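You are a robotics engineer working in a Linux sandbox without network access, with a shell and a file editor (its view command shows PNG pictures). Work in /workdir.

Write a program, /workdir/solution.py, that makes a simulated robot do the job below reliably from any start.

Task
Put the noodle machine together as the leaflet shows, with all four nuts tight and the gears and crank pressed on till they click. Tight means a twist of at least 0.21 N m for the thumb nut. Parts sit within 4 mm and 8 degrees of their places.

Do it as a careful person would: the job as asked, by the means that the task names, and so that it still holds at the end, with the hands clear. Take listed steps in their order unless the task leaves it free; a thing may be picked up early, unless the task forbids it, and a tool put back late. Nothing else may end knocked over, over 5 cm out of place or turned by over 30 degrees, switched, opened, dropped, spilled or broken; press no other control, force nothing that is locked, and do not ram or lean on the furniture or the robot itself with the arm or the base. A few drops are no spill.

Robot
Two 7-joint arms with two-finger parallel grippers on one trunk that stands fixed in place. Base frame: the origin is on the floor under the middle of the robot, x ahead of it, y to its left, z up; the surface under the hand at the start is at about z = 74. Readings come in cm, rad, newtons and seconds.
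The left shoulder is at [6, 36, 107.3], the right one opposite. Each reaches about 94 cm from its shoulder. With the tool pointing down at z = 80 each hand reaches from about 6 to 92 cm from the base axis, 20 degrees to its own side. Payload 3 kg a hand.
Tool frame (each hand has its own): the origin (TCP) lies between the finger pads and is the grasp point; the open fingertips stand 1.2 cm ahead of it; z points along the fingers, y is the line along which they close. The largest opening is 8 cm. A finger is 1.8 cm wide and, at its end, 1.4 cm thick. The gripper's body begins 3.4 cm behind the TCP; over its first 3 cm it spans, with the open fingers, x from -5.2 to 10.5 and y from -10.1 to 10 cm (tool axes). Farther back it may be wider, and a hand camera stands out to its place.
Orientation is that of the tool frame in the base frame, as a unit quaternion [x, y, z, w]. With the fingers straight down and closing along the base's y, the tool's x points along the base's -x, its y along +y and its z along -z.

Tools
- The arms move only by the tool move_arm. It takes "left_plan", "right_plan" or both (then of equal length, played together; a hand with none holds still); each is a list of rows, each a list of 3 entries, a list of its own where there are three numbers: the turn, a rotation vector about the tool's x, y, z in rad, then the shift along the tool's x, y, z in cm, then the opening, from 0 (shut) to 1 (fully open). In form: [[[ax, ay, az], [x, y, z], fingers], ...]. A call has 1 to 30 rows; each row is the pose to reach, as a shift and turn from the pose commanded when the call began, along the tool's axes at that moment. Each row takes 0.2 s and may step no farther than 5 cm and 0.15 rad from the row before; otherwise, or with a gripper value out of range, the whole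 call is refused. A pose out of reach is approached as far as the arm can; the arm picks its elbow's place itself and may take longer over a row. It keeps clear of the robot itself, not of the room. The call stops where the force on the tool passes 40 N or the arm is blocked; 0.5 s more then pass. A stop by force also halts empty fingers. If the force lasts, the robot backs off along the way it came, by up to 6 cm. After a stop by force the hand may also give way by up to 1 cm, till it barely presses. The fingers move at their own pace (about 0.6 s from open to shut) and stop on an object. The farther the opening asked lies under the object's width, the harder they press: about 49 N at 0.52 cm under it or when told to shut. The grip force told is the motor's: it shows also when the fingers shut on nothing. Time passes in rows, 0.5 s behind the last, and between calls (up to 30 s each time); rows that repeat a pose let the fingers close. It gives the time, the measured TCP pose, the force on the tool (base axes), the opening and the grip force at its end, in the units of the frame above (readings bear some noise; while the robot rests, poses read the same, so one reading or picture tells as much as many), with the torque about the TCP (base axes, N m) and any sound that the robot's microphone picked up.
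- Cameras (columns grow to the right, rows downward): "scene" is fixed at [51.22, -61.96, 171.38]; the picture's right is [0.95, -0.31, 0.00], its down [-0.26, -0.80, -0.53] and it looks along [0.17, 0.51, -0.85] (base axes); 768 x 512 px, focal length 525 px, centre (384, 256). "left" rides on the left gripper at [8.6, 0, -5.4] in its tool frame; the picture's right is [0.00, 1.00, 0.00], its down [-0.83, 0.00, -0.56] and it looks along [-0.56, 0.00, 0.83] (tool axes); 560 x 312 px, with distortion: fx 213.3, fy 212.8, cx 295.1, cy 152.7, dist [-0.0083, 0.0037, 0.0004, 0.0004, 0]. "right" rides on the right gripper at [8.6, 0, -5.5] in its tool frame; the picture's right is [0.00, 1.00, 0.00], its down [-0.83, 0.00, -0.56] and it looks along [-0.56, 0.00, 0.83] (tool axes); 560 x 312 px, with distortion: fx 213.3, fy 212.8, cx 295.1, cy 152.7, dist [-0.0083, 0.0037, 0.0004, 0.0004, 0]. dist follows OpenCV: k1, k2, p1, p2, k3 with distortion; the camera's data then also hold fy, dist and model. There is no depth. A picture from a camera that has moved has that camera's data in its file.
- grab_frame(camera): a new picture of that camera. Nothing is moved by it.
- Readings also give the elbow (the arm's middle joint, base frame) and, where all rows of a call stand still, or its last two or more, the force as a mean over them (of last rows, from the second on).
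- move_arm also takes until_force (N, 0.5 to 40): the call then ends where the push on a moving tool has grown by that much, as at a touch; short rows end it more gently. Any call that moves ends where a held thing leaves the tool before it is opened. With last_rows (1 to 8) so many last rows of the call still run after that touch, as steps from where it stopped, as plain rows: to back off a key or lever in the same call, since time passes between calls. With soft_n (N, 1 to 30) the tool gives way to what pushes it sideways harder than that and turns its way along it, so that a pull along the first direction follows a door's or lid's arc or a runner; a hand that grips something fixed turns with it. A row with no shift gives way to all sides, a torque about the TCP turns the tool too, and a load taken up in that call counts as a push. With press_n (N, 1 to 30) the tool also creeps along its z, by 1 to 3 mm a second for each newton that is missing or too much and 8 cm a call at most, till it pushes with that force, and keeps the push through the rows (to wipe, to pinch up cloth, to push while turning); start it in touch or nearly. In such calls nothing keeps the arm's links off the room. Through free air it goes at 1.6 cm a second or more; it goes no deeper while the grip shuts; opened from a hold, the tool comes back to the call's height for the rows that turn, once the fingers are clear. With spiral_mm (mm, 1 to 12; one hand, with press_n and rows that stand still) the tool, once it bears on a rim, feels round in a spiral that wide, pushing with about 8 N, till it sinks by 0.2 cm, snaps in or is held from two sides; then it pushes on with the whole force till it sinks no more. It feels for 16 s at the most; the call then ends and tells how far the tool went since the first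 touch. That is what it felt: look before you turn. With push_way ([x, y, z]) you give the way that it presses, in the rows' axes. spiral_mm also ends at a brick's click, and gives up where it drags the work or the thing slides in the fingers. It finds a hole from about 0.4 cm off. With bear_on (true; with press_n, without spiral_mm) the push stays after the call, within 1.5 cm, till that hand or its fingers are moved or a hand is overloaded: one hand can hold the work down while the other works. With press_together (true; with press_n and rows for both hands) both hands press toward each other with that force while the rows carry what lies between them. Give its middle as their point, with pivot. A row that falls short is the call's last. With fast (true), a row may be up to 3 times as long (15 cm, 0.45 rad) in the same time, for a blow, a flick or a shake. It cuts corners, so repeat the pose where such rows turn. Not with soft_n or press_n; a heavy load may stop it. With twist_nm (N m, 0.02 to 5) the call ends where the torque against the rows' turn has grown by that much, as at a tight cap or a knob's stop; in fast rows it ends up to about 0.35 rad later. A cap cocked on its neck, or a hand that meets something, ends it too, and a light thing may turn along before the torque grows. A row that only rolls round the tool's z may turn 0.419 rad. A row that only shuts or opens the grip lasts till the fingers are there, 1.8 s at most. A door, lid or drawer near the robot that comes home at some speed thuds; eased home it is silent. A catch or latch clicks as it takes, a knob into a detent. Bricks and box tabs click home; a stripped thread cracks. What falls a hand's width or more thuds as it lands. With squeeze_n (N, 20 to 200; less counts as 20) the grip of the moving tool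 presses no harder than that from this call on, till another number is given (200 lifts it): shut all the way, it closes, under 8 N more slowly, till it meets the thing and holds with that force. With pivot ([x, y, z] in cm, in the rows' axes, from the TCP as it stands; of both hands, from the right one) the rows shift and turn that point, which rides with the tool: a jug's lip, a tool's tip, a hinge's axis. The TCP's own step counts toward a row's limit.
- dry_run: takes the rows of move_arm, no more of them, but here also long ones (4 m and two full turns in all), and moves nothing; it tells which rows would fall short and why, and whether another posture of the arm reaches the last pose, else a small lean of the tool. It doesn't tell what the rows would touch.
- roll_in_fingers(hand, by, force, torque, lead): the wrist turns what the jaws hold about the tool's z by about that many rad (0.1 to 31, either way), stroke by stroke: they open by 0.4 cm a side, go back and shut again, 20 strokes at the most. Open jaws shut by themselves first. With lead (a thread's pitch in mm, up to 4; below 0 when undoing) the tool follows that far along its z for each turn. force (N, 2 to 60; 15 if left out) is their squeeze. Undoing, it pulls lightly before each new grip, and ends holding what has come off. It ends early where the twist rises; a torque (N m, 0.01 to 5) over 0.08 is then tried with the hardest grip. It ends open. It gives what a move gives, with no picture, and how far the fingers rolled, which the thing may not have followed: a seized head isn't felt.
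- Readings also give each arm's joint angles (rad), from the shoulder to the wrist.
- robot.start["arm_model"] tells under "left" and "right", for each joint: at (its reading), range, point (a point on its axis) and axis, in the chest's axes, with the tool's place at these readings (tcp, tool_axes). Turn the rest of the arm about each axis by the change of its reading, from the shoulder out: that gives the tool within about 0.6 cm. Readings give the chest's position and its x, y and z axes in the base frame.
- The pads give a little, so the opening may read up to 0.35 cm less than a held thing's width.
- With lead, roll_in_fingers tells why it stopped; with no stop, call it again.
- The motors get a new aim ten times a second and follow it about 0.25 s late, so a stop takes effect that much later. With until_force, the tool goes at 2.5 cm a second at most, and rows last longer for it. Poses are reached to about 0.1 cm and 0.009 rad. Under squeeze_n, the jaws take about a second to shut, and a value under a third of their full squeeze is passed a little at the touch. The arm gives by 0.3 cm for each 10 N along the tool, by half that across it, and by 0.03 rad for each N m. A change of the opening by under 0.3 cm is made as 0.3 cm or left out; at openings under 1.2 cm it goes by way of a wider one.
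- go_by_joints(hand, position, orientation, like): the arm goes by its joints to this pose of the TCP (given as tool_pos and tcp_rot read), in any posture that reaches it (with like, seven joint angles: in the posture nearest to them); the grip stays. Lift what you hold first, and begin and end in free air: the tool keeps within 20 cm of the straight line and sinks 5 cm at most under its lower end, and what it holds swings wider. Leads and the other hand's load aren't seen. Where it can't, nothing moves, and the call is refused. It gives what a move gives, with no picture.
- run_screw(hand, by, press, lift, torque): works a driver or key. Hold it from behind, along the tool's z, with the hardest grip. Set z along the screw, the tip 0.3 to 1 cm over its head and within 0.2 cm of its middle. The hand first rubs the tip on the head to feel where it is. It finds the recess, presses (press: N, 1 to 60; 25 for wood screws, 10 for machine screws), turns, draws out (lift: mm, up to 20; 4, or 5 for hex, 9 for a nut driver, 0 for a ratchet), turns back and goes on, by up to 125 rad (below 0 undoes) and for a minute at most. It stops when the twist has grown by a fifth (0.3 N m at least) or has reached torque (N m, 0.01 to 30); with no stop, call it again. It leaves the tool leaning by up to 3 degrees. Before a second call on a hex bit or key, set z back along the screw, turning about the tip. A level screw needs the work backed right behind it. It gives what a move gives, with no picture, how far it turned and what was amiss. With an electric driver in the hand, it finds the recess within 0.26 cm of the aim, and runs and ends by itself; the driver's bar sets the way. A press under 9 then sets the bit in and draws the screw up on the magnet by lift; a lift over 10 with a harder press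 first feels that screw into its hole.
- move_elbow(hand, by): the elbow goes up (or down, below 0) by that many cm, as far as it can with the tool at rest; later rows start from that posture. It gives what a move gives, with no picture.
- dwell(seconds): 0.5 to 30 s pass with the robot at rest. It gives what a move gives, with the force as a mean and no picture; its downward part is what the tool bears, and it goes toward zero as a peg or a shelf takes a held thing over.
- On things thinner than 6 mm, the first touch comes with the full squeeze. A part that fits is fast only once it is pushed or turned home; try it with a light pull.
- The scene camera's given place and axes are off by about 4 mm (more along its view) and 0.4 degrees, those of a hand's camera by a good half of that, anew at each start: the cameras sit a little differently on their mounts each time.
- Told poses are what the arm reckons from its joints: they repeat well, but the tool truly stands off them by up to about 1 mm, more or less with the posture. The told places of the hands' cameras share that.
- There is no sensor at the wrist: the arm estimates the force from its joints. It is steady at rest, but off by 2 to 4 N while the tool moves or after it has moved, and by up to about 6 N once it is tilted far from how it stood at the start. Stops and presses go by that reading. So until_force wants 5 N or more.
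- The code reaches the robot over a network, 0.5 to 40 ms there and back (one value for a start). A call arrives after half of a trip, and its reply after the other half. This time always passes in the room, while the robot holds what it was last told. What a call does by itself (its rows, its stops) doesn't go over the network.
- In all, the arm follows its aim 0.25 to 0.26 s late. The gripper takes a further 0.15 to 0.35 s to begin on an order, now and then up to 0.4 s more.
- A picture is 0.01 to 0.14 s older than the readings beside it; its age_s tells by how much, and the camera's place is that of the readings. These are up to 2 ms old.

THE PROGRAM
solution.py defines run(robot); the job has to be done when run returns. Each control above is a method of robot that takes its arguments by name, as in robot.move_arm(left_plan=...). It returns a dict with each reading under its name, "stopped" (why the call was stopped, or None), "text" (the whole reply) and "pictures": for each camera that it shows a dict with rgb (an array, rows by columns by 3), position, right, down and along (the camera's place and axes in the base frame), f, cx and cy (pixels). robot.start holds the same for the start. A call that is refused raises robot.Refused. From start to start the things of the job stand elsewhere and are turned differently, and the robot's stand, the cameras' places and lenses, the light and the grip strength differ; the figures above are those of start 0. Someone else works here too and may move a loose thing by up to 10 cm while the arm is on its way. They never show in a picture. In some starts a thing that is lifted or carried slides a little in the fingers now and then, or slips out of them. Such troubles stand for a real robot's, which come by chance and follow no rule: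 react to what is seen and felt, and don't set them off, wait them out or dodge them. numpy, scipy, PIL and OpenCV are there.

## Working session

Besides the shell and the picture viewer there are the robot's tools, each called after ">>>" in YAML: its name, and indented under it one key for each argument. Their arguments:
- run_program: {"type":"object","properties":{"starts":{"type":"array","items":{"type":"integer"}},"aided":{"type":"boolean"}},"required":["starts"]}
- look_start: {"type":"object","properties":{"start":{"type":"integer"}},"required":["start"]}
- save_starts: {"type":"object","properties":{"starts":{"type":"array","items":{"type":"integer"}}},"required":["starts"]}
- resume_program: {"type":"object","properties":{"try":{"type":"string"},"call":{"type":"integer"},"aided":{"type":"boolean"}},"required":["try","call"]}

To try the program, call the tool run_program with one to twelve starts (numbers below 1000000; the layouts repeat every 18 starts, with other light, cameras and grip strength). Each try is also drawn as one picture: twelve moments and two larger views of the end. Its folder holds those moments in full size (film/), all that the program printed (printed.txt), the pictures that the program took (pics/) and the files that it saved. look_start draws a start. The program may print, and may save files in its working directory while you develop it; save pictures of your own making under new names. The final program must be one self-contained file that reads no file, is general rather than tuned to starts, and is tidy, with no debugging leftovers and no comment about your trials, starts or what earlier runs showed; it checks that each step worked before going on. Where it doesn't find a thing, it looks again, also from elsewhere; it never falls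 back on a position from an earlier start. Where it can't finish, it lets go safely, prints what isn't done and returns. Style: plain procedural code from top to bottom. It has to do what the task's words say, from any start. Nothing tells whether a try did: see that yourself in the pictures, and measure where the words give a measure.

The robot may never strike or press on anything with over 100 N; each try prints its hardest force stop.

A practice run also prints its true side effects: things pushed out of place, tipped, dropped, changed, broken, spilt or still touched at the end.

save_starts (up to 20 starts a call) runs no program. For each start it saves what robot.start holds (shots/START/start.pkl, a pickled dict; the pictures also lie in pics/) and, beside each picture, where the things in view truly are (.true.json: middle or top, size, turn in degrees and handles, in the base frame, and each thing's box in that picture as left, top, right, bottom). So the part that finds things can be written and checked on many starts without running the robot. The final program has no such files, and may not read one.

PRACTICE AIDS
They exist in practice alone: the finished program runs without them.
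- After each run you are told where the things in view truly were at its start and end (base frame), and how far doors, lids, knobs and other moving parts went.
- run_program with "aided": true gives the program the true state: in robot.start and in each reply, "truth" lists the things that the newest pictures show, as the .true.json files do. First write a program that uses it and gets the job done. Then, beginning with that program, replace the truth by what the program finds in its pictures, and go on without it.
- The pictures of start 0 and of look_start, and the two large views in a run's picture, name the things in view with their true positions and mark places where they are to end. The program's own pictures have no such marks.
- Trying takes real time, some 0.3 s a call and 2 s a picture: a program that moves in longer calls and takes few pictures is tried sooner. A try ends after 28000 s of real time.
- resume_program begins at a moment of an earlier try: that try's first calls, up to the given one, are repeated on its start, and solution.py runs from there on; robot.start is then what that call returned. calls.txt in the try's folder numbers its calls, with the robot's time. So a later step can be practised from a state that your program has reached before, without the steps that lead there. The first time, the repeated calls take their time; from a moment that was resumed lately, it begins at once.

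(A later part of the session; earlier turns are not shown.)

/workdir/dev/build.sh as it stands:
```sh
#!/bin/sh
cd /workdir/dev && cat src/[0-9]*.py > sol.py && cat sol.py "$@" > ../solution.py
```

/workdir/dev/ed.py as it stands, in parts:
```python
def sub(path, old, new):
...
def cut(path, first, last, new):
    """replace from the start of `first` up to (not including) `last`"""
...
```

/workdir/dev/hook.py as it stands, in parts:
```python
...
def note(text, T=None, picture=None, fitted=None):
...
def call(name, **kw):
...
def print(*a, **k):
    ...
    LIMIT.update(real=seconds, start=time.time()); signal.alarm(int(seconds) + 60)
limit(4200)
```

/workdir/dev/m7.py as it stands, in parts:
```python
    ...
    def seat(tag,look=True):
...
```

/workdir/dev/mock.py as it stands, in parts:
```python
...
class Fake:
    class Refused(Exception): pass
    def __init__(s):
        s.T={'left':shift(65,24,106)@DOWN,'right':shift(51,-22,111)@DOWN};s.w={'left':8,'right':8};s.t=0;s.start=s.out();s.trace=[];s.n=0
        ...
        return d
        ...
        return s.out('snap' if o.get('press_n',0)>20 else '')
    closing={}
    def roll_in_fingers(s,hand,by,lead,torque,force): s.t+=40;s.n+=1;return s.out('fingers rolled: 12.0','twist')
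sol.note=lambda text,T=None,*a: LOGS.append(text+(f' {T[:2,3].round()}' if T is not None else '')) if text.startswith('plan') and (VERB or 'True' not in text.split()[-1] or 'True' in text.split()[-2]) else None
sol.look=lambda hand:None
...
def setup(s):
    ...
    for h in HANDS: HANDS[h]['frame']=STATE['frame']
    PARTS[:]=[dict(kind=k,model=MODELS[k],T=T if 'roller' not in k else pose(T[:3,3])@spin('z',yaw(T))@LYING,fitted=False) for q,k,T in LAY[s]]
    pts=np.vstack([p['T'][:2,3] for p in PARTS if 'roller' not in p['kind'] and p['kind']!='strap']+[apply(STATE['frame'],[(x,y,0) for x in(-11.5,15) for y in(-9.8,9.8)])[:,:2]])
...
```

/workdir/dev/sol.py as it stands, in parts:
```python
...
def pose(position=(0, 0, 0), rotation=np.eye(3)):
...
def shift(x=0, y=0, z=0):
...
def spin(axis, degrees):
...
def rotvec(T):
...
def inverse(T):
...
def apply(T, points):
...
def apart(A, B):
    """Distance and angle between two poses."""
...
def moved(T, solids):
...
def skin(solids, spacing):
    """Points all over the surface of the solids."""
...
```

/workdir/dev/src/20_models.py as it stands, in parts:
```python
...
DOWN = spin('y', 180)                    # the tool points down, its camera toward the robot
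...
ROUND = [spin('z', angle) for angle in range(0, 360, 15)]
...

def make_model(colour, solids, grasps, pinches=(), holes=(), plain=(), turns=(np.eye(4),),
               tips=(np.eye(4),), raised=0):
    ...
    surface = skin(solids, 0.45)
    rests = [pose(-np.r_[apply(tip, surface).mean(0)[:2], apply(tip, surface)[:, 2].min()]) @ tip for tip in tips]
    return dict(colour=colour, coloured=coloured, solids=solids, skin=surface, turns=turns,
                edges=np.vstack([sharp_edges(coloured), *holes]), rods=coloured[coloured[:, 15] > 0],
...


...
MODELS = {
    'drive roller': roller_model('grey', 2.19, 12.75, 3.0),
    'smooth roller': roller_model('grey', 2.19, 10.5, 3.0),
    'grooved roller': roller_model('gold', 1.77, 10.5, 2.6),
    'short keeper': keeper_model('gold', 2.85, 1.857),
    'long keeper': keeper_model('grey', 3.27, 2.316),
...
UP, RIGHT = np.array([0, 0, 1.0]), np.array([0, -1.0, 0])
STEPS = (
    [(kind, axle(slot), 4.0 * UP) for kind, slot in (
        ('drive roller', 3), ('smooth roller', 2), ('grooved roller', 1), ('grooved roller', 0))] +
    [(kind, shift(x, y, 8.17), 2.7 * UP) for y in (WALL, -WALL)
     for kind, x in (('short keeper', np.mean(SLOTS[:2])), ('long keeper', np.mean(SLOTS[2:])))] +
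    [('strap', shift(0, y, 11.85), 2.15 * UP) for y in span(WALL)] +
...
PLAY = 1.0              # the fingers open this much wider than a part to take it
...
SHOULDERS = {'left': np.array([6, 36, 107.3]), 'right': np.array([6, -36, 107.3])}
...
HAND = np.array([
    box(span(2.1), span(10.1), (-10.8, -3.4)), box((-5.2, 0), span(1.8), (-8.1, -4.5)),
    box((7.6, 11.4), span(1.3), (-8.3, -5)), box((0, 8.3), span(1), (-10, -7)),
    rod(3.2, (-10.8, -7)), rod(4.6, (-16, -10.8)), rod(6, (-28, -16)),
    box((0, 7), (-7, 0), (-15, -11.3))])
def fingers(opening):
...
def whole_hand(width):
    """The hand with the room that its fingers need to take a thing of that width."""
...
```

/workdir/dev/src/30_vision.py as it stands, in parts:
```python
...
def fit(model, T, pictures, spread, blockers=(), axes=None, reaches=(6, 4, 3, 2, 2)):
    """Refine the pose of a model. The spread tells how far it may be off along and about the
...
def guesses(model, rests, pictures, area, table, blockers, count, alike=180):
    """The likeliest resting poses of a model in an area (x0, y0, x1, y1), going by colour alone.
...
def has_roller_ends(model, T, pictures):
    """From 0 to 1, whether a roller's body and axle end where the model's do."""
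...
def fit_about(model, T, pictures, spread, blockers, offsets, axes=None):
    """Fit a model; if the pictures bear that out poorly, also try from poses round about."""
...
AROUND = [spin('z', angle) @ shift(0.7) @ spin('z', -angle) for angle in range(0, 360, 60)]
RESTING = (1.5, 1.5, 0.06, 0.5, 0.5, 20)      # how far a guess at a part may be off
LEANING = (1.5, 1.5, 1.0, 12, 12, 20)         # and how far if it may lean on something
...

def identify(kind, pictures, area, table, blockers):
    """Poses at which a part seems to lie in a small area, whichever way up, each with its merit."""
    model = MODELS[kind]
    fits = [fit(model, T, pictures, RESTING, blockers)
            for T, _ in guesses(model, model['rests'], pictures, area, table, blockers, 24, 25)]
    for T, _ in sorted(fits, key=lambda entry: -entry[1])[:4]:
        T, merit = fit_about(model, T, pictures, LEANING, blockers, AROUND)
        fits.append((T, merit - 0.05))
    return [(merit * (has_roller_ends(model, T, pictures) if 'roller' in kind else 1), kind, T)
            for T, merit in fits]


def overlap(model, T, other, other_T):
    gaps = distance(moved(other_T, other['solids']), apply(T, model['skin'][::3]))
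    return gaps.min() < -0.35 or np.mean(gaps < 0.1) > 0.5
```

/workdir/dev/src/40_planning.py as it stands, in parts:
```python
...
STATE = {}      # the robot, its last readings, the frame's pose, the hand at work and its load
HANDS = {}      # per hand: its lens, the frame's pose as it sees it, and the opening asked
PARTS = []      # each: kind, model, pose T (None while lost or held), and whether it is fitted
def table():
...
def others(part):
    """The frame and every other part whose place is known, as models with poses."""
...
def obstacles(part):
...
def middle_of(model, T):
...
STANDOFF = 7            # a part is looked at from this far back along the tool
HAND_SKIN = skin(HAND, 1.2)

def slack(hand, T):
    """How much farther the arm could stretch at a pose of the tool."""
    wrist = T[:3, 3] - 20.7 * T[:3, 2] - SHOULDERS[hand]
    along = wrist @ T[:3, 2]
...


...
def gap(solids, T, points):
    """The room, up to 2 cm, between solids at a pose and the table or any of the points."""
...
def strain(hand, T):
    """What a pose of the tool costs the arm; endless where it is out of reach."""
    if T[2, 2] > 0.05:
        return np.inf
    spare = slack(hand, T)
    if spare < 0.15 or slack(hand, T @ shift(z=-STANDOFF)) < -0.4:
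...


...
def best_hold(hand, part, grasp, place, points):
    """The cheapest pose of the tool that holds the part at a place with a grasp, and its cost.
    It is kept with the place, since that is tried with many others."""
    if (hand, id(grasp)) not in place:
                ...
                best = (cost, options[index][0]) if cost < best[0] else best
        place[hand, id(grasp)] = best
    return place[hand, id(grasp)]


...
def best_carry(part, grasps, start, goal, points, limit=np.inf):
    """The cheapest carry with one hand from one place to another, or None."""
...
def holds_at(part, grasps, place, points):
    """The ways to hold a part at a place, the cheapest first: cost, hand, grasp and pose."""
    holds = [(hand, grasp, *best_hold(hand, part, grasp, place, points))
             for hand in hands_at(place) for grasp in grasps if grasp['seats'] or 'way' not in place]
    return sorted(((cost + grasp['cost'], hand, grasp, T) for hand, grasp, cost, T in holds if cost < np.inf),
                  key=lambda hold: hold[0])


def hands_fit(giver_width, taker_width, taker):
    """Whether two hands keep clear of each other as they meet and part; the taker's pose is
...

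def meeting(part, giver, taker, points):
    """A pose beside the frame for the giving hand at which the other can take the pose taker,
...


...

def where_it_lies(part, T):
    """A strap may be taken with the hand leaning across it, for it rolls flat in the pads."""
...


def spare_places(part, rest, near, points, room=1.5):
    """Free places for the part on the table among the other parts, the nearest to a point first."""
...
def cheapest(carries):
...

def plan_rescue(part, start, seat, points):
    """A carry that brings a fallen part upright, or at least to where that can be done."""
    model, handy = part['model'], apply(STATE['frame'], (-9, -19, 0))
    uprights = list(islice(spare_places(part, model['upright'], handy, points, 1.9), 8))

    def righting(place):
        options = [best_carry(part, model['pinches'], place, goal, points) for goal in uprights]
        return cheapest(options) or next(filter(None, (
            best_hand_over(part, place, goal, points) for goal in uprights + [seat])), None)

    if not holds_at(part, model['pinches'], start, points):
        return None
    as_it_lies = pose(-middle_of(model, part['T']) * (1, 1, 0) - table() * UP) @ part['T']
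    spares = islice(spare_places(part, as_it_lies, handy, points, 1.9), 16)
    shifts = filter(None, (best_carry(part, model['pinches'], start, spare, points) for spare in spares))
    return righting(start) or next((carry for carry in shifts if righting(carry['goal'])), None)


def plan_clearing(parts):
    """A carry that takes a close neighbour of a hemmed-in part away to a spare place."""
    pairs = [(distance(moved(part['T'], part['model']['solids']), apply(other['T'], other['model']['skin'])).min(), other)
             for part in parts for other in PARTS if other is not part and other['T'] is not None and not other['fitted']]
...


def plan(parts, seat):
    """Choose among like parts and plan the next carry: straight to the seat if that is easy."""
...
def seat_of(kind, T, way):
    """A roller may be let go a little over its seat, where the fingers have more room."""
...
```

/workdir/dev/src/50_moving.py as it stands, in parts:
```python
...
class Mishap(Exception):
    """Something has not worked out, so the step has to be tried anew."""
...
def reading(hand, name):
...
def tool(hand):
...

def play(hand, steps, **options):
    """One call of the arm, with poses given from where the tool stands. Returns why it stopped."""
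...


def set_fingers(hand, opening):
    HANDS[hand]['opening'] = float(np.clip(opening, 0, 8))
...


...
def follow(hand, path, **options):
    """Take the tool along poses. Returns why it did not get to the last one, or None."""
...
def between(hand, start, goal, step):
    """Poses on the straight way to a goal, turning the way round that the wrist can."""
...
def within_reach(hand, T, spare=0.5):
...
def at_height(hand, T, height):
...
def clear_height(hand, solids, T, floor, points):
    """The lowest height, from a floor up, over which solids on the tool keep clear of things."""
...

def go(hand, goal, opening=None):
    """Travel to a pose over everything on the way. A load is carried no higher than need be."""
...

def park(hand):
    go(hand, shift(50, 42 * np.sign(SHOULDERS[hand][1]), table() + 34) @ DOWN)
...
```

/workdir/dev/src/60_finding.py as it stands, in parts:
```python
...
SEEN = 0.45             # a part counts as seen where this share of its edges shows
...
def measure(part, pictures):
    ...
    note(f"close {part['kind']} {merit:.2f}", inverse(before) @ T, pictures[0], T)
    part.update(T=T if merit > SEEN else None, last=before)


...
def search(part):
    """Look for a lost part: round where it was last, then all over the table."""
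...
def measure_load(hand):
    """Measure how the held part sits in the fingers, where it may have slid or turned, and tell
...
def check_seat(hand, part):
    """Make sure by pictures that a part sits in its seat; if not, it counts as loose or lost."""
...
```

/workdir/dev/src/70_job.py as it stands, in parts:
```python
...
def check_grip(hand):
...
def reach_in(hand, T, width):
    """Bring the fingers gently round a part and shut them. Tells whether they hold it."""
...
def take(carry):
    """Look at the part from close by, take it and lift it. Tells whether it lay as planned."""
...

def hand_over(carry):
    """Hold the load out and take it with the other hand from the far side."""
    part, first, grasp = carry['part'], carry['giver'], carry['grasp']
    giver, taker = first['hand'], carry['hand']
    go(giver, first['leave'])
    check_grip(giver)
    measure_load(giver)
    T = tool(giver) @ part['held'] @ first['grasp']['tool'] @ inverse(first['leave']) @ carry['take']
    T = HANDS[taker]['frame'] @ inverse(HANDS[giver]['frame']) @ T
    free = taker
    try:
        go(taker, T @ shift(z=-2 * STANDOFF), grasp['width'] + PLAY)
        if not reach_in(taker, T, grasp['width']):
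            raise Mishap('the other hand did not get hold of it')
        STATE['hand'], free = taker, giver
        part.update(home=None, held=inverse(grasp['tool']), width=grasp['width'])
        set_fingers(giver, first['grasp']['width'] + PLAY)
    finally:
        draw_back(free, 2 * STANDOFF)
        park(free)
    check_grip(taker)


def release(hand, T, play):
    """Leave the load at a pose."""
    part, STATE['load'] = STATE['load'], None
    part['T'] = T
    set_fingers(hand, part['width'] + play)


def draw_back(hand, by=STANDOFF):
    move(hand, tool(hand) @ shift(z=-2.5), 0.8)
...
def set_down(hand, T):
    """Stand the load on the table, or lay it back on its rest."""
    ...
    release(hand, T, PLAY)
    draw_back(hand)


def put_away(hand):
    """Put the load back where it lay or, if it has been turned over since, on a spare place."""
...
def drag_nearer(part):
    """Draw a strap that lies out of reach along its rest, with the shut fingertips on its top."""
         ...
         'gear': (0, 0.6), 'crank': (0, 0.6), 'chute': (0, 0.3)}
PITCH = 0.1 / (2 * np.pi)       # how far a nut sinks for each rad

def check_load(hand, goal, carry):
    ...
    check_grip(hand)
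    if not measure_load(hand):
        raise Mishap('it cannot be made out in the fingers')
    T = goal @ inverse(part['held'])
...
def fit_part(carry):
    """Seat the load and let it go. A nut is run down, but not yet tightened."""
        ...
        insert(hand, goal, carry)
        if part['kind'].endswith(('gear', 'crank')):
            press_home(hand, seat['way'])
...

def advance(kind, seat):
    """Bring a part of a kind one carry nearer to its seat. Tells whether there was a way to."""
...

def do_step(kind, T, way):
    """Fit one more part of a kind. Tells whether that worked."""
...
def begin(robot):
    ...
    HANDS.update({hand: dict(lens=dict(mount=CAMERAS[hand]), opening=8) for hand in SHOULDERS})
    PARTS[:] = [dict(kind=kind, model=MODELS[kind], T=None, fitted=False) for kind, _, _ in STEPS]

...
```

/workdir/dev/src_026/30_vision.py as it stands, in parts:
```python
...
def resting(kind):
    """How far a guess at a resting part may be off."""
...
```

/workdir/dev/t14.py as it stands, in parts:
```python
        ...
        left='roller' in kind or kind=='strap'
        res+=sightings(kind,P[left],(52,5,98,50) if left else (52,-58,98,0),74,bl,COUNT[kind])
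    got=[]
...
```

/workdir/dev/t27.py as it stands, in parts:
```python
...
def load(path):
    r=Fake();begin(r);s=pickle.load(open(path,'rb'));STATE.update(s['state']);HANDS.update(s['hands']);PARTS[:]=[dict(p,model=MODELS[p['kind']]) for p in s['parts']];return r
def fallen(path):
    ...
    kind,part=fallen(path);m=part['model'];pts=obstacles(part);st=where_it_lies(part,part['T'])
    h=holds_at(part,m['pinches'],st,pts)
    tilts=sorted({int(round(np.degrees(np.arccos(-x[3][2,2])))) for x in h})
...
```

```bash
cd /workdir/runs; cut -c1-900 028_start3/log.txt
```

```text
{'left_joint angles': [-0.021, -0.321, -0.108, 2.391, -0.038, 1.072, -0.106], 'right_joint angles': [-0.058, -0.318, -0.073, 2.388, -0.026, 1.07, -0.117], "left joints allow a turn about the tool's z of": [4.363, -2.269], "right joints allow a turn about the tool's z of": [2.269, -4.363]}
['stopped', 'text', 'every row is in reach', 'truth', 'pictures'] 'every row is in reach'
['stopped', 'text', 'every row is in reach', 'truth', 'pictures'] 'every row is in reach'
left (62, -22, 92) 90 0 OOOOO.OO
['stopped', 'text', 'left hand would fall short', 'truth', 'pictures'] 'left hand would fall short: row 22, 23, 24 (row 22: joint 5, 7 at its end (1 is at the shoulder); short by 1.5 cm and 0.07 rad; another posture of the arm reaches the last pose)'
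['stopped', 'text', 'left hand would fall short', 'truth', 'pictures'] 'left hand would fall short: row 25, 26, 27, 28, 29, 30 (row 25: joint 5, 7 at its end (1 is at the shoulder); short by 0.6 cm and 0.035 rad; another posture of the arm reaches the last pose)'
['stopped', 'text', 'left hand would fall short', 'truth', 'pictures'] 'left hand would fall short: row 15, 16, 17, 18, 19 (row 15: joint 2, 5 at its end (1 is at the shoulder); short by 0.9 cm and 0.07 rad; another posture of the arm reaches the last pose)'
['stopped', 'text', 'left hand would fall short', 'truth', 'pictures'] 'left hand would fall short: row 21, 22 (row 21: joint 3, 5 at its end (1 is at the shoulder); short by 14.3 cm and 0.14 rad; another posture of the arm reaches the last pose)'
left (62, -22, 92) 90 35 OOO5523.
left (62, -22, 92) 60 0 OOOOO.OO
left (62, -22, 92) 60 35 OOOOOO1.
left (62, -22, 92) 45 0 OOOOO7.O
left (62, -22, 92) 45 35 OOOOO77.
left (62, -22, 102) 90 0 OOOOO.OO
left (62, -22, 102) 90 35 OOOO523.
left (62, -22, 102) 60 0 OOOOO.OO
left (62, -22, 102) 60 35 OOOOOO7.
left (62, -22, 102) 45 0 OOOOO7.O
left (62, -22, 102) 45 35 OOOOO77.
left (62, 16, 92) 90 0 OOOO.OOO
left (62, 16, 92) 90 35 OOOO2.OO
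left (62, 16, 92) 60 0 OOOOO.OO
left (62, 16, 92) 60 35 OOOOOO.O
left (62, 16, 92) 45 0 OOOOO.OO
left (62, 16, 92) 45 35 OOOOOO.O
right (62, -22, 92) 90 0 OOOO.OOO
right (62, -22, 92) 90 35 OOO.2OOO
right (62, -22, 92) 60 0 OOOO.OOO
right (62, -22, 92) 60 35 OOO.OOOO
right (62, -22, 92) 45 0 OOO.OOOO
right (62, -22, 92) 45 35 OO.OOOOO
right (62, -22, 102) 90 0 OOOO.OOO
right (62, -22, 102) 90 35 OOO.OOOO
right (62, -22, 102) 60 0 OOOO.OOO
right (62, -22, 102) 60 35 OOO.OOOO
right (62, -22, 102) 45 0 OOO.OOOO
right (62, -22, 102) 45 35 OO.7OOOO
right (62, 16, 92) 90 0 OOO.OOOO
right (62, 16, 92) 90 35 OO.25OOO
right (62, 16, 92) 60 0 OOO.OOOO
right (62, 16, 92) 60 35 O.OOOOOO
right (62, 16, 92) 45 0 OOO.OOOO
right (62, 16, 92) 45 35 O.77OOOO
60.840980768203735 252
[('every row is in reach', 230), ('left hand would fall short: row N, N (row N: joint N, N at its end (N is at the shoulder); short by N cm and N rad; another posture of the arm reaches', 3), ('left hand would fall short: row N, N, N, N, N (row N: joint N at its end (N is at the shoulder); short by N cm and N rad; another posture of the arm r', 3), ('left hand would fall short: row N, N (row N: joint N at its end (N is at the shoulder); short by N cm and N rad; another posture of the arm reaches th', 2), ('left hand would fall short: row N, N, N, N (row N: joint N, N at its end (N is at the shoulder); short by N cm and N rad; another posture of the arm r', 2), ('right hand would fall short: row N, N, N, N, N (row N: joint N, N at its end (N is at the shoulder); short by N cm and N rad; another posture of the a', 2)]
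```

```bash
cd /workdir/runs; grep -B1 "not where it was" 026_*/log.txt 021_*/log.txt | grep "close" | cut -c1-110 | sed 's/  */ /g'; grep -h "spotted nut" 027_start9/log.txt | cut -c1-80 | sed 's/  */ /g'; sed -n '/PRINT nut: it is not/,/spotted nut/p' 027_start9/log.txt | grep -c search; head -42 027_start9/calls.txt | tail -8 | cut -c1-150; grep -h "LEFT\|left the tool" 026_*/log.txt | grep move_arm | cut -c1-110 | sed 's/  */ /g'
```

```text
026_start19/log.txt-[474 1866s] close black gear 0.29 [ 0.02 0.04 0.01 1.1 -0.64 0. ] w 3.12 p71
026_start20/log.txt-[395 1690s] close red gear 0.44 [-0.02 -0.02 0.06 0.91 -0.51 0. ] w 3.1 p51
026_start20/log.txt-[436 1773s] close black gear 0.23 [ 0.02 0.05 0.05 0.61 -0.36 0. ] w 3.1 p63
026_start22/log.txt-[479 1871s] close black gear 0.27 [-0.04 -0.07 -0.09 -0.02 -0. 0. ] w 3.13 p70
026_start24/log.txt-[262 606s] close nut 0.24 [-0.03 0.05 -0. 0. 0. 0. ] w 3.77 p49
026_start24/log.txt-[440 1261s] close red gear 0.42 [ 0. -0.07 0.18 -0.19 0.02 -0. ] w 3.15 p81
026_start24/log.txt-[480 1340s] close black gear 0.24 [ 0.01 0.02 0.03 -0.18 0.1 -0. ] w 3.09 p93
026_start25/log.txt-[201 460s] close strap 0.44 [ 0.26 0.97 0.02 -0.02 -0.02 0.59] w 7.97 p33
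026_start25/log.txt-[475 1798s] close black gear 0.20 [-0.03 -0.05 -0.01 -0.77 0.44 -0. ] w 3.1 p72
026_start25/log.txt-[499 1847s] close small gear 0.01 [ 0.26 0.07 0. -0. 0. -0. ] w 3.1 p82
021_start0/log.txt-[174 390s] close short keeper 0.35 [ 0.4 -0.86 0. -0. 0.01 -0.31] w 3.02 p21
021_start0/log.txt-[183 408s] close short keeper 0.37 [-0.65 0.17 0. -0. 0.01 0.16] w 3.01 p22
021_start0/log.txt-[198 436s] close short keeper 0.44 [-0.57 -0.84 0. -0.01 -0.01 0.13] w 3.04 p23
021_start0/log.txt-[213 462s] close short keeper 0.32 [ 0.1 -0.12 0. 0.01 0.01 0.59] w 3.01 p24
021_start0/log.txt-[222 481s] close short keeper 0.40 [-0.27 -0.19 -0. 0.02 -0. 0.04] w 2.99 p25
021_start10/log.txt-[387 899s] close strap 0.04 [-0.12 -0.23 -0.01 0. 0.08 -2.1 ] w 8.0 p63
[41 80s] spotted nut 0.77 [ 71.13 -32.66 73.98 -0. -0.01 -0.02] w 8.0 
[41 80s] spotted nut 0.75 [ 67.21 -25.84 73.99 -0. 0.01 -0.02] w 8.0 
[41 80s] spotted nut 0.72 [ 75.27 -46.13 73.99 -0.02 -0.02 -0.11] w 8.0 
[41 80s] spotted nut 0.72 [ 68.15 -20.66 73.99 -0. 0. -0.05] w 8.0 
[73 179s] spotted nut 0.81 [ 65.43 -34.95 73.99 -0.03 -0. 0.01] w 8.0 
[274 684s] spotted nut 0.70 [ 80.75 -36.79 74.35 26.55 -2.52 -23.87] w 7.98 
[294 740s] spotted nut 0.73 [ 61.96 -25.96 73.99 0.02 -0.03 -0.01] w 8.0 
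3
35 69.8 s move_arm
36 69.9 s grab_frame
37 72.5 s move_arm
38 72.5 s grab_frame
39 77.4 s move_arm
40 79.9 s move_arm
41 79.9 s grab_frame
42 114.5 s move_arm
 [64] move_arm [72.77 21.92 80.47] [ 1.5 0.4 -0.7] 3.36 stopped in row 5 (left hand): the held thing left t
 [433] move_arm [ 75.81 -13.6 84.51] [ 2.3 2.2 -2.3] 0.0 stopped in row 6 (right hand): the held thing le
 [520] move_arm [ 66.58 -13.52 84.55] [ 1.9 0.9 -1. ] 0.0 stopped in row 6 (right hand): the held thing le
 [438] move_arm [ 75.72 -13.59 84.54] [-4.4 0.5 -0.1] 0.0 stopped in row 6 (right hand): the held thing le
 [523] move_arm [ 66.53 -13.56 84.47] [-4.4 1.2 1.9] 0.0 stopped in row 6 (right hand): the held thing le
 [65] move_arm [72.38 28.45 86.27] [-0.7 -0.4 0.5] 2.3 stopped in row 4 (left hand): the held thing left th
 [377] move_arm [ 68.12 -24.01 90.82] [-0.3 -1.9 -0.2] 0.0 heard: thud | stopped in row 7 (right hand): the
 [552] move_arm [ 75.88 -15.79 84.7 ] [ 1.7 -2.6 1.6] 0.0 stopped in row 6 (right hand): the held thing le
 [49] move_arm [77.58 30.77 80.47] [-0.7 -0.5 -1.2] 3.2 stopped in row 6 (left hand): the held thing left th
 [141] move_arm [ 57.31 -34.04 80.3 ] [ 0. 0.2 -0.6] 0.0 stopped in row 5 (right hand): the held thing le
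 [155] move_arm [ 57.22 -34.09 85.8 ] [-0.2 -1.2 -0.1] 0.0 stopped in row 3 (right hand): the held thing le
 [557] move_arm [ 66.24 -13.73 88.75] [ 0. 2.9 -2.6] 0.0 stopped in row 3 (right hand): the held thing le
 [602] move_arm [ 75.97 -16.01 88.69] [-0.4 4. -0.2] 0.0 stopped in row 3 (right hand): the held thing le
 [50] move_arm [78.97 24.67 90.44] [-0.3 0.6 -0.2] 0.82 stopped in row 6 (left hand): the held thing left t
 [289] move_arm [ 65.08 -45.69 84.76] [-1.7 -0.2 -1.1] 0.0 stopped in row 4 (right hand): the held thing le
 [302] move_arm [ 64.98 -45.7 78.68] [-1.6 0.2 -0.4] 0.0 stopped in row 6 (right hand): the held thing le
 [434] move_arm [ 75.78 -13.61 84.59] [ 0.5 -2. 0.5] 0.0 stopped in row 6 (right hand): the held thing le
 [529] move_arm [ 66.69 -13.65 84.6 ] [ 0.8 -0.9 1.3] 0.0 stopped in row 6 (right hand): the held thing le
 [674] move_arm [ 75.86 -15.91 84.62] [ 0.3 -2.7 0.4] 0.0 stopped in row 5 (right hand): the held thing le
```

```bash
cd /workdir/dev; python3 - <<'EOF'
from ed import *
# vision: leaning hypotheses
sub('20_models.py','''def make_model(colour''','''def resting(surface, tip):
    """The pose of a part that stands on the origin, tipped in a given way."""
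    points = apply(tip, surface)
    return pose(-np.r_[points.mean(0)[:2], points[:, 2].min()]) @ tip


def make_model(colour''')
sub('20_models.py','''    rests = [pose(-np.r_[apply(tip, surface).mean(0)[:2], apply(tip, surface)[:, 2].min()]) @ tip for tip in tips]
''','''    rests = [resting(surface, tip) for tip in tips]
''')
cut('30_vision.py','def identify(','def overlap(','''def identify(kind, pictures, area, table, blockers):
    """Poses at which a part seems to lie in a small area, each with its merit. It may lie
    whichever way up or, if nothing else fits well, lean on something."""
    model = MODELS[kind]
    fits = [fit(model, T, pictures, RESTING, blockers)
            for T, _ in guesses(model, model['rests'], pictures, area, table, blockers, 24, 25)]
    if all(merit < 0.6 for _, merit in fits):
        slants = [resting(model['skin'], spin(axis, angle) @ model['upright'])
                  for axis in ('x' if model['turns'] is ROUND else 'xy') for angle in (-20, 20, 45, 70, 110, 135, 160)]
        fits += [(T, merit - 0.05) for T, merit in (
            fit(model, T, pictures, LEANING, blockers)
            for T, _ in guesses(model, slants, pictures, area, table, blockers, 40, 25))]
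    for T, _ in sorted(fits, key=lambda entry: -entry[1])[:4]:
        T, merit = fit_about(model, T, pictures, LEANING, blockers, AROUND)
        fits.append((T, merit - 0.05))
    return [(merit * (has_roller_ends(model, T, pictures) if 'roller' in kind else 1), kind, T)
            for T, merit in fits]


''')
# planning
sub('40_planning.py','''    if T[2, 2] > 0.05:
        return np.inf
''','''    if T[2, 2] > 0.05 or T[2, 3] - WRIST * T[2, 2] < table() + 10.5:
        return np.inf
''')
sub('40_planning.py',"    wrist = T[:3, 3] - 20.7 * T[:3, 2] - SHOULDERS[hand]","    wrist = T[:3, 3] - WRIST * T[:3, 2] - SHOULDERS[hand]")
sub('40_planning.py',"HAND_SKIN = skin(HAND, 1.2)","WRIST = 20.7            # and this far back lies the wrist\nHAND_SKIN = skin(HAND, 1.2)")
sub('40_planning.py','''    It is kept with the place, since that is tried with many others."""''','''    It is kept with the place, since that is tried with many others. A grasp with which
    something has gone wrong costs more."""''')
sub('40_planning.py',"        place[hand, id(grasp)] = best\n","        place[hand, id(grasp)] = best[0] + 0.2 * part['mishaps'][hand, id(grasp)], best[1]\n")
sub('40_planning.py','''    """The ways to hold a part at a place, the cheapest first: cost, hand, grasp and pose."""
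    holds = [(hand, grasp, *best_hold(hand, part, grasp, place, points))
             for hand in hands_at(place) for grasp in grasps if grasp['seats'] or 'way' not in place]
    return sorted(((cost + grasp['cost'], hand, grasp, T) for hand, grasp, cost, T in holds if cost < np.inf),
                  key=lambda hold: hold[0])
''','''    """The ways to hold a part at a place, the cheapest first."""
    holds = [(hand, grasp, *best_hold(hand, part, grasp, place, points))
             for hand in hands_at(place) for grasp in grasps if grasp['seats'] or 'way' not in place]
    return sorted((dict(part=part, hand=hand, grasp=grasp, take=T, leave=T, goal=place, cost=cost + grasp['cost'])
                   for hand, grasp, cost, T in holds if cost < np.inf), key=lambda hold: hold['cost'])
''')
cut('40_planning.py','def meeting(','def where_it_lies','''def meetings(carry, points):
    """Poses beside the frame for the hand that gives a part, at which the other can take it."""
    giver, taker, solids = carry['giver'], carry['taker'], whole_hand(8)
    side = np.sign(SHOULDERS[giver['hand']][1])
    spot = STATE['frame'][:3, 3] + (-7, 19 * np.sign(giver['take'][1, 3] - STATE['frame'][1, 3]), 0)
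    for height in range(16, 32, 3):
        options = [pose(spot + height * UP) @ spin('x', -side * tilt) @ DOWN @ spin('z', roll)
                   for tilt in (90, 75, 60, 45) for roll in range(0, 360, 15)]
        options = [(strain(giver['hand'], T) + strain(carry['hand'], T @ taker) + abs((T @ taker)[0, 2]), T)
                   for T in options if side * (T @ taker)[1, 2] > 0.5]
        for cost, T in sorted(options, key=lambda option: option[0])[:8]:
            if cost < 2.5 and all(gap(solids, at @ shift(z=back), points) > 1.4
                                  for at in (T, T @ taker) for back in (0, -STANDOFF)):
                yield T


def best_hand_over(part, start, goals, points):
    """A carry in which one hand, the giver, picks the part up and the other takes it from the far
    side. The taker's pose is told in the giver's axes."""
    model, seconds, options = part['model'], {}, []
    for hold in (hold for goal in goals for hold in holds_at(part, model['grasps'], goal, points)):
        seconds.setdefault((hold['hand'], id(hold['grasp'])), hold)
    for first in holds_at(part, model['pinches'], start, points)[:30]:
        for second in (second for second in seconds.values() if second['hand'] != first['hand']):
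            for turn in model['turns'][::len(model['turns']) // 4 or 1]:
                taker = inverse(first['grasp']['tool']) @ turn @ second['grasp']['tool']
                if taker[2, 2] < 0.05:
                    cost = first['cost'] + second['cost'] + 3 + 2 * (1 + taker[2, 2])
                    options.append(dict(second, giver=first, taker=taker, cost=cost))
    for carry in sorted(options, key=lambda carry: carry['cost'])[:300]:
        if hands_fit(carry['giver']['grasp']['width'], carry['grasp']['width'], carry['taker']):
            if any(True for _ in meetings(carry, points)):
                return carry
    return None


''')
cut('40_planning.py','def plan_rescue(','def plan_clearing','''def plan_rescue(part, start, seat, points):
    """A carry that brings a fallen part upright, or at least to where that can be done."""
    model, handy = part['model'], apply(STATE['frame'], (-9, -19, 0))
    if not holds_at(part, model['pinches'], start, points):
        return None
    spares, goals = list(islice(spare_places(part, model['upright'], handy, points), 240)), [seat]
    for hand in SHOULDERS:
        goals += islice((spare for spare in spares if any(
            hold['hand'] == hand for hold in holds_at(part, model['grasps'], spare, points))), 6)

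    def righting(place):
        return (cheapest(best_carry(part, model['pinches'], place, goal, points) for goal in goals)
                or best_hand_over(part, place, goals, points))

    as_it_lies = resting(model['skin'], pose(rotation=part['T'][:3, :3]))
    roomy = islice(spare_places(part, as_it_lies, handy, points, 1.99), 12)
    shifts = filter(None, (best_carry(part, model['pinches'], start, spare, points) for spare in roomy))
    return righting(start) or next((carry for carry in shifts if righting(carry['goal'])), None)


''')
# moving
cut('50_moving.py','def go(hand','def park(','''def route(hand, goal):
    """The way to a pose over everything in between. A load is carried no higher than need be."""
    start, goal, points = tool(hand), within_reach(hand, goal), obstacles(None)
    solids = np.vstack([HAND, fingers(HANDS[hand]['opening']), fingers(reading(hand, 'grip_width'))])
    floor = max(table() + 7, start[2, 3], goal[2, 3])
    if STATE['load'] and hand == STATE['hand']:
        solids = np.vstack([solids, moved(STATE['load']['held'], STATE['load']['model']['solids'])])
        floor = table() + 7
    way = [start] + between(hand, start, goal, 2)
    heights = maximum_filter1d([clear_height(hand, solids, T, floor, points) for T in way], 11)
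    heights[[0, -1]] = np.maximum(heights[[0, -1]], (start[2, 3], goal[2, 3]))
    heights = np.minimum(np.maximum.accumulate(heights), np.maximum.accumulate(heights[::-1])[::-1])
    changes, path = np.diff(heights, prepend=0, append=0) != 0, [start]
    corners = [at_height(hand, way[k], heights[k]) for k in np.flatnonzero(changes[:-1] | changes[1:])]
    for corner in corners + [goal]:
        if max(apart(path[-1], corner)) > 0.01:
            step = 4 if abs(corner - path[-1])[2, 3] < 0.1 and corner[2, 3] > table() + 12 else 2
            path += [within_reach(hand, T) for T in between(hand, path[-1], corner, step)]
    return path


def can_follow(hand, path):
    """Whether the arm's joints allow a path, without moving."""
    poses = [path[int(k)] for k in np.linspace(0, len(path) - 1, 30)]
    rows = as_rows(hand, [inverse(tool(hand)) @ T for T in poses])
    return 'short' not in call('dry_run', **rows)['text']


def go(hand, goal, opening=None):
    """Travel to a pose. Unless that is to take over a load, the other hand makes way."""
    if hand != STATE['hand'] and not STATE['load']:
        park(STATE['hand'])
        STATE['hand'] = hand
    if opening is not None:
        HANDS[hand]['opening'] = opening
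    stopped = follow(hand, route(hand, goal))
    if stopped:
        raise Mishap(stopped)


''')
cut('50_moving.py','def play(hand','def set_fingers','''def as_rows(hand, steps):
    return {hand + '_plan': [[rotvec(T).tolist(), T[:3, 3].tolist(), HANDS[hand]['opening'] / 8] for T in steps]}


def play(hand, steps, **options):
    """One call of the arm, with poses given from where the tool stands. Returns why it stopped."""
    return call('move_arm', **as_rows(hand, steps), **options)['stopped']


''')
# finding
sub('60_finding.py',"    part.update(T=T if merit > SEEN else None, last=before)\n","    borne_out = merit > SEEN or merit > 0.33 and apart(before, T)[0] < 0.4\n    part.update(T=T if borne_out else None, last=before)\n")
# job
cut('70_job.py','def hand_over(','def release(','''def hand_over(carry):
    """Hold the load out where both arms can get to, and take it with the other hand."""
    part, pinch, grasp = carry['part'], carry['giver']['grasp'], carry['grasp']
    giver, taker, back = carry['giver']['hand'], carry['hand'], shift(z=-2 * STANDOFF)
    HANDS[taker]['opening'] = grasp['width'] + PLAY
    for T in meetings(carry, obstacles(None)):
        target = T @ carry['taker']
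        if can_follow(taker, route(taker, target @ back) + between(taker, target @ back, target, 4)):
            if can_follow(giver, route(giver, T)):
                break
    else:
        raise Mishap('the hands cannot meet')
    go(giver, T)
    check_grip(giver)
    measure_load(giver)
    T = tool(giver) @ part['held'] @ pinch['tool'] @ carry['taker']
    T, free = HANDS[taker]['frame'] @ inverse(HANDS[giver]['frame']) @ T, taker
    try:
        go(taker, T @ back)
        if not reach_in(taker, T, grasp['width']):
            raise Mishap('the other hand did not get hold of it')
        STATE['hand'], free = taker, giver
        part.update(home=None, held=inverse(grasp['tool']), width=grasp['width'])
        set_fingers(giver, pinch['width'] + PLAY)
    finally:
        draw_back(free, 2 * STANDOFF)
        park(free)
    check_grip(taker)


''')
sub('70_job.py','''    if not measure_load(hand):
        raise Mishap''','''    if not measure_load(hand) and not part['mishaps']:
        raise Mishap''')
sub('70_job.py','''    draw_back(hand)
    check_seat(hand, part)
''','''    draw_back(hand)
    if not part['kind'].endswith(CLICKING):
        check_seat(hand, part)
''')
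sub('70_job.py',"        if part['kind'].endswith(('gear', 'crank')):","        if part['kind'].endswith(CLICKING):")
sub('70_job.py',"PITCH = 0.1","CLICKING = ('gear', 'crank')\nPITCH = 0.1")
cut('70_job.py','def advance(','def do_step','''def carry_out(carry):
    if take(carry.get('giver', carry)):
        if 'giver' in carry:
            hand_over(carry)
        if 'way' in carry['goal']:
            fit_part(carry)
        else:
            set_down(carry['hand'], carry['leave'] @ inverse(carry['grasp']['tool']))


def advance(kind, seat):
    """Bring a part of a kind one carry nearer to its seat. Tells whether there was a way to."""
    loose = [part for part in PARTS if part['kind'] == kind and not part['fitted']]
    for part in PARTS:
        needed = part['kind'] == kind and all(other['T'] is None for other in loose)
        if part['T'] is None and (needed or not part.get('missing')):
            search(part)
    loose = [part for part in loose if part['T'] is not None]
    carry = plan(loose, seat)
    if carry is None and kind == 'strap' and loose:
        drag_nearer(min(loose, key=lambda part: part['T'][0, 3]))
        return True
    carry = carry or plan_clearing(loose)
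    if carry is None:
        return False
    note(f"plan {carry['part']['kind']} {carry['hand']} {carry['cost']:.1f} {'giver' in carry} {'way' in carry['goal']}", carry['leave'])
    try:
        carry_out(carry)
    except Mishap:
        carry['part']['mishaps'].update((leg['hand'], id(leg['grasp'])) for leg in (carry, carry.get('giver')) if leg)
        raise
    return True


''')
sub('70_job.py',"T=None, fitted=False) for kind","T=None, fitted=False, mishaps=Counter()) for kind")
s=open('mock.py').read()
s=s.replace("    closing={}\n","    closing={}\n    def dry_run(s,**k): return dict(text='every row is in reach',stopped=None)\n").replace("fitted=False) for q,k,T","fitted=False,mishaps=Counter()) for q,k,T")
open('mock.py','w').write(s)
s=open('t27.py').read()
s=s.replace("dict(p,model=MODELS[p['kind']])","dict(p,model=MODELS[p['kind']],mishaps=Counter())")
s=s[:s.index("    h=holds_at")]+'''    seat=seat_of(*next(s for s in STEPS if s[0]==kind));seat['T']=shift(x=100)@seat['T'];t=time.time();c=plan_rescue(part,st,seat,pts)
    print(path[12:-4].replace('/state_fallen',''),middle_of(m,part['T']).round(),'up',part['T'][2,:3].round(1),'holds',len(holds_at(part,m['pinches'],st,pts)),c and (c['hand'],'giver' in c,round(float(c['cost']),1),c['goal']['T'][:2,3].round(),c['goal']['T'][2,2].round(1)),round(time.time()-t),'s',flush=True)
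'''
open('t27.py','w').write(s)
EOF
sh build.sh hook.py u3.py; timeout 550 python3 t27.py
```

```text
start1_crank [ 67. -37.  75.] up [-0.1 -1.  -0. ] holds 12 ('left', True, 9.3, array([ 58., -34.]), np.float64(1.0)) 146 s
start1_long_keeper [ 80. -47.  75.] up [ 0.1  1.  -0. ] holds 8 ('right', False, 2.4, array([ 72., -27.]), np.float64(-0.0)) 47 s
start1_small_gear [ 61. -33.  76.] up [ 0.   0.9 -0.5] holds 26 ('left', True, 8.4, array([ 60., -32.]), np.float64(1.0)) 21 s
start12_crank [ 71. -31.  75.] up [-0.1  1.   0.1] holds 14 ('right', False, 5.7, array([ 74., -30.]), np.float64(1.0)) 56 s
start12_long_keeper [ 62. -30.  75.] up [ 0.  0. -1.] holds 5 ('left', True, 6.9, array([ 64., -26.]), np.float64(1.0)) 12 s
start12_small_gear [ 73. -16.  76.] up [ 0.   0.9 -0.5] holds 0 None 1 s
start2_nut [ 79. -43.  75.] up [ 0. -0. -1.] holds 2 ('left', True, 8.8, array([ 68., -22.]), np.float64(1.0)) 24 s
start2_short_keeper [ 78. -24.  75.] up [ 0. -0. -1.] holds 12 ('left', True, 6.0, array([ 60., -18.]), np.float64(1.0)) 11 s
start4_long_keeper [ 69. -33.  75.] up [ 0.   1.  -0.2] holds 24 ('right', False, 3.0, array([ 61., -20.]), np.float64(-0.2)) 20 s
start4_nut [ 76. -17.  75.] up [0.  1.  0.1] holds 0 None 1 s
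start4_short_keeper [ 73. -43.  75.] up [-0.  0. -1.] holds 10 ('left', True, 5.4, array([ 60., -18.]), np.float64(1.0)) 11 s
start7_crank [ 78. -23.  75.] up [-0.1 -1.   0. ] holds 7 ('right', False, 5.7, array([ 60., -26.]), np.float64(1.0)) 11 s
start7_short_keeper [ 77. -30.  75.] up [ 0.  0. -1.] holds 12 ('left', True, 6.5, array([ 58., -16.]), np.float64(1.0)) 88 s
start9_black_gear [ 74. -43.  75.] up [ 0.  0. -1.] holds 36 ('left', True, 4.0, array([ 60., -20.]), np.float64(1.0)) 19 s
start9_crank [ 68. -20.  75.] up [-0.1 -1.   0. ] holds 0 None 0 s
start9_nut [ 81. -37.  75.] up [-0.1  0.4  0.9] holds 20 ('right', False, 2.3, array([ 60., -26.]), np.float64(1.0)) 18 s
```

```bash
cd /workdir/dev; sed -i "s/(52,5,98,50) if left else (52,-58,98,0)/AREAS['left' if left else 'right']/" t14.py; (timeout 570 python3 t14.py "range(18)" /tmp/l.pkl > o1.txt 2>&1 &); timeout 560 python3 mock.py "[1,2,7,10,12,17]" | cut -c1-250; sleep 5; cat o1.txt
```

```text
1 cpu 65 robot 1836 calls 420 fitted 20 ['plan short keeper right 2.2 False False [ 60. -24.]', 'plan nut right 0.7 False False [ 60. -22.]', 'plan nut right 2.2 False False [ 68. -24.]']
2 cpu 50 robot 1818 calls 411 fitted 20 ['plan nut right 0.3 False False [ 58. -20.]', 'plan nut right 0.9 False False [ 68. -24.]']
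7 cpu 76 robot 1810 calls 410 fitted 20 ['plan nut right 0.3 False False [ 58. -20.]', 'plan nut right 2.0 False False [ 68. -24.]']
10 cpu 50 robot 1783 calls 399 fitted 20 ['plan short keeper right 3.6 False False [ 58. -10.]']
12 cpu 82 robot 1826 calls 412 fitted 20 ['plan nut right 0.3 False False [ 58. -20.]', 'plan nut right 1.1 False False [ 68. -24.]']
17 cpu 49 robot 1812 calls 406 fitted 20 ['plan nut right 0.3 False False [ 58. -20.]']
```

```bash
cd /workdir/dev; sleep 120; cat o1.txt; ps aux | grep t14 | head -3
```

```text
agent     6551  0.0  0.0   7696  3280 ?        S    01:00   0:00 timeout 570 python3 t14.py range(18) /tmp/l.pkl
agent     6582  0.0  0.0   4320  2664 ?        S    01:08   0:00 grep t14
```

```bash
cd /workdir/dev; pkill -f t14.py; mkdir -p /tmp/t14 && cp sol.py ot.py vw.py t14.py /tmp/t14/ ; nohup nice -n 19 python3 -u t14.py "range(18)" /tmp/l.pkl > o1.txt 2>&1 &
cd /workdir/dev; sh build.sh hook.py; tail -5 ../solution.py; sed -i 's/^limit(4200)/limit(7000)/' hook.py; sh build.sh hook.py
```

```text
    log('WATCHDOG alarm'); traceback.print_stack(file=LOG['file']); LOG['file'].flush(); os._exit(0)
signal.signal(signal.SIGALRM, _alarm)
def limit(seconds):
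    LIMIT.update(real=seconds, start=time.time()); signal.alarm(int(seconds) + 60)
limit(4200)
```

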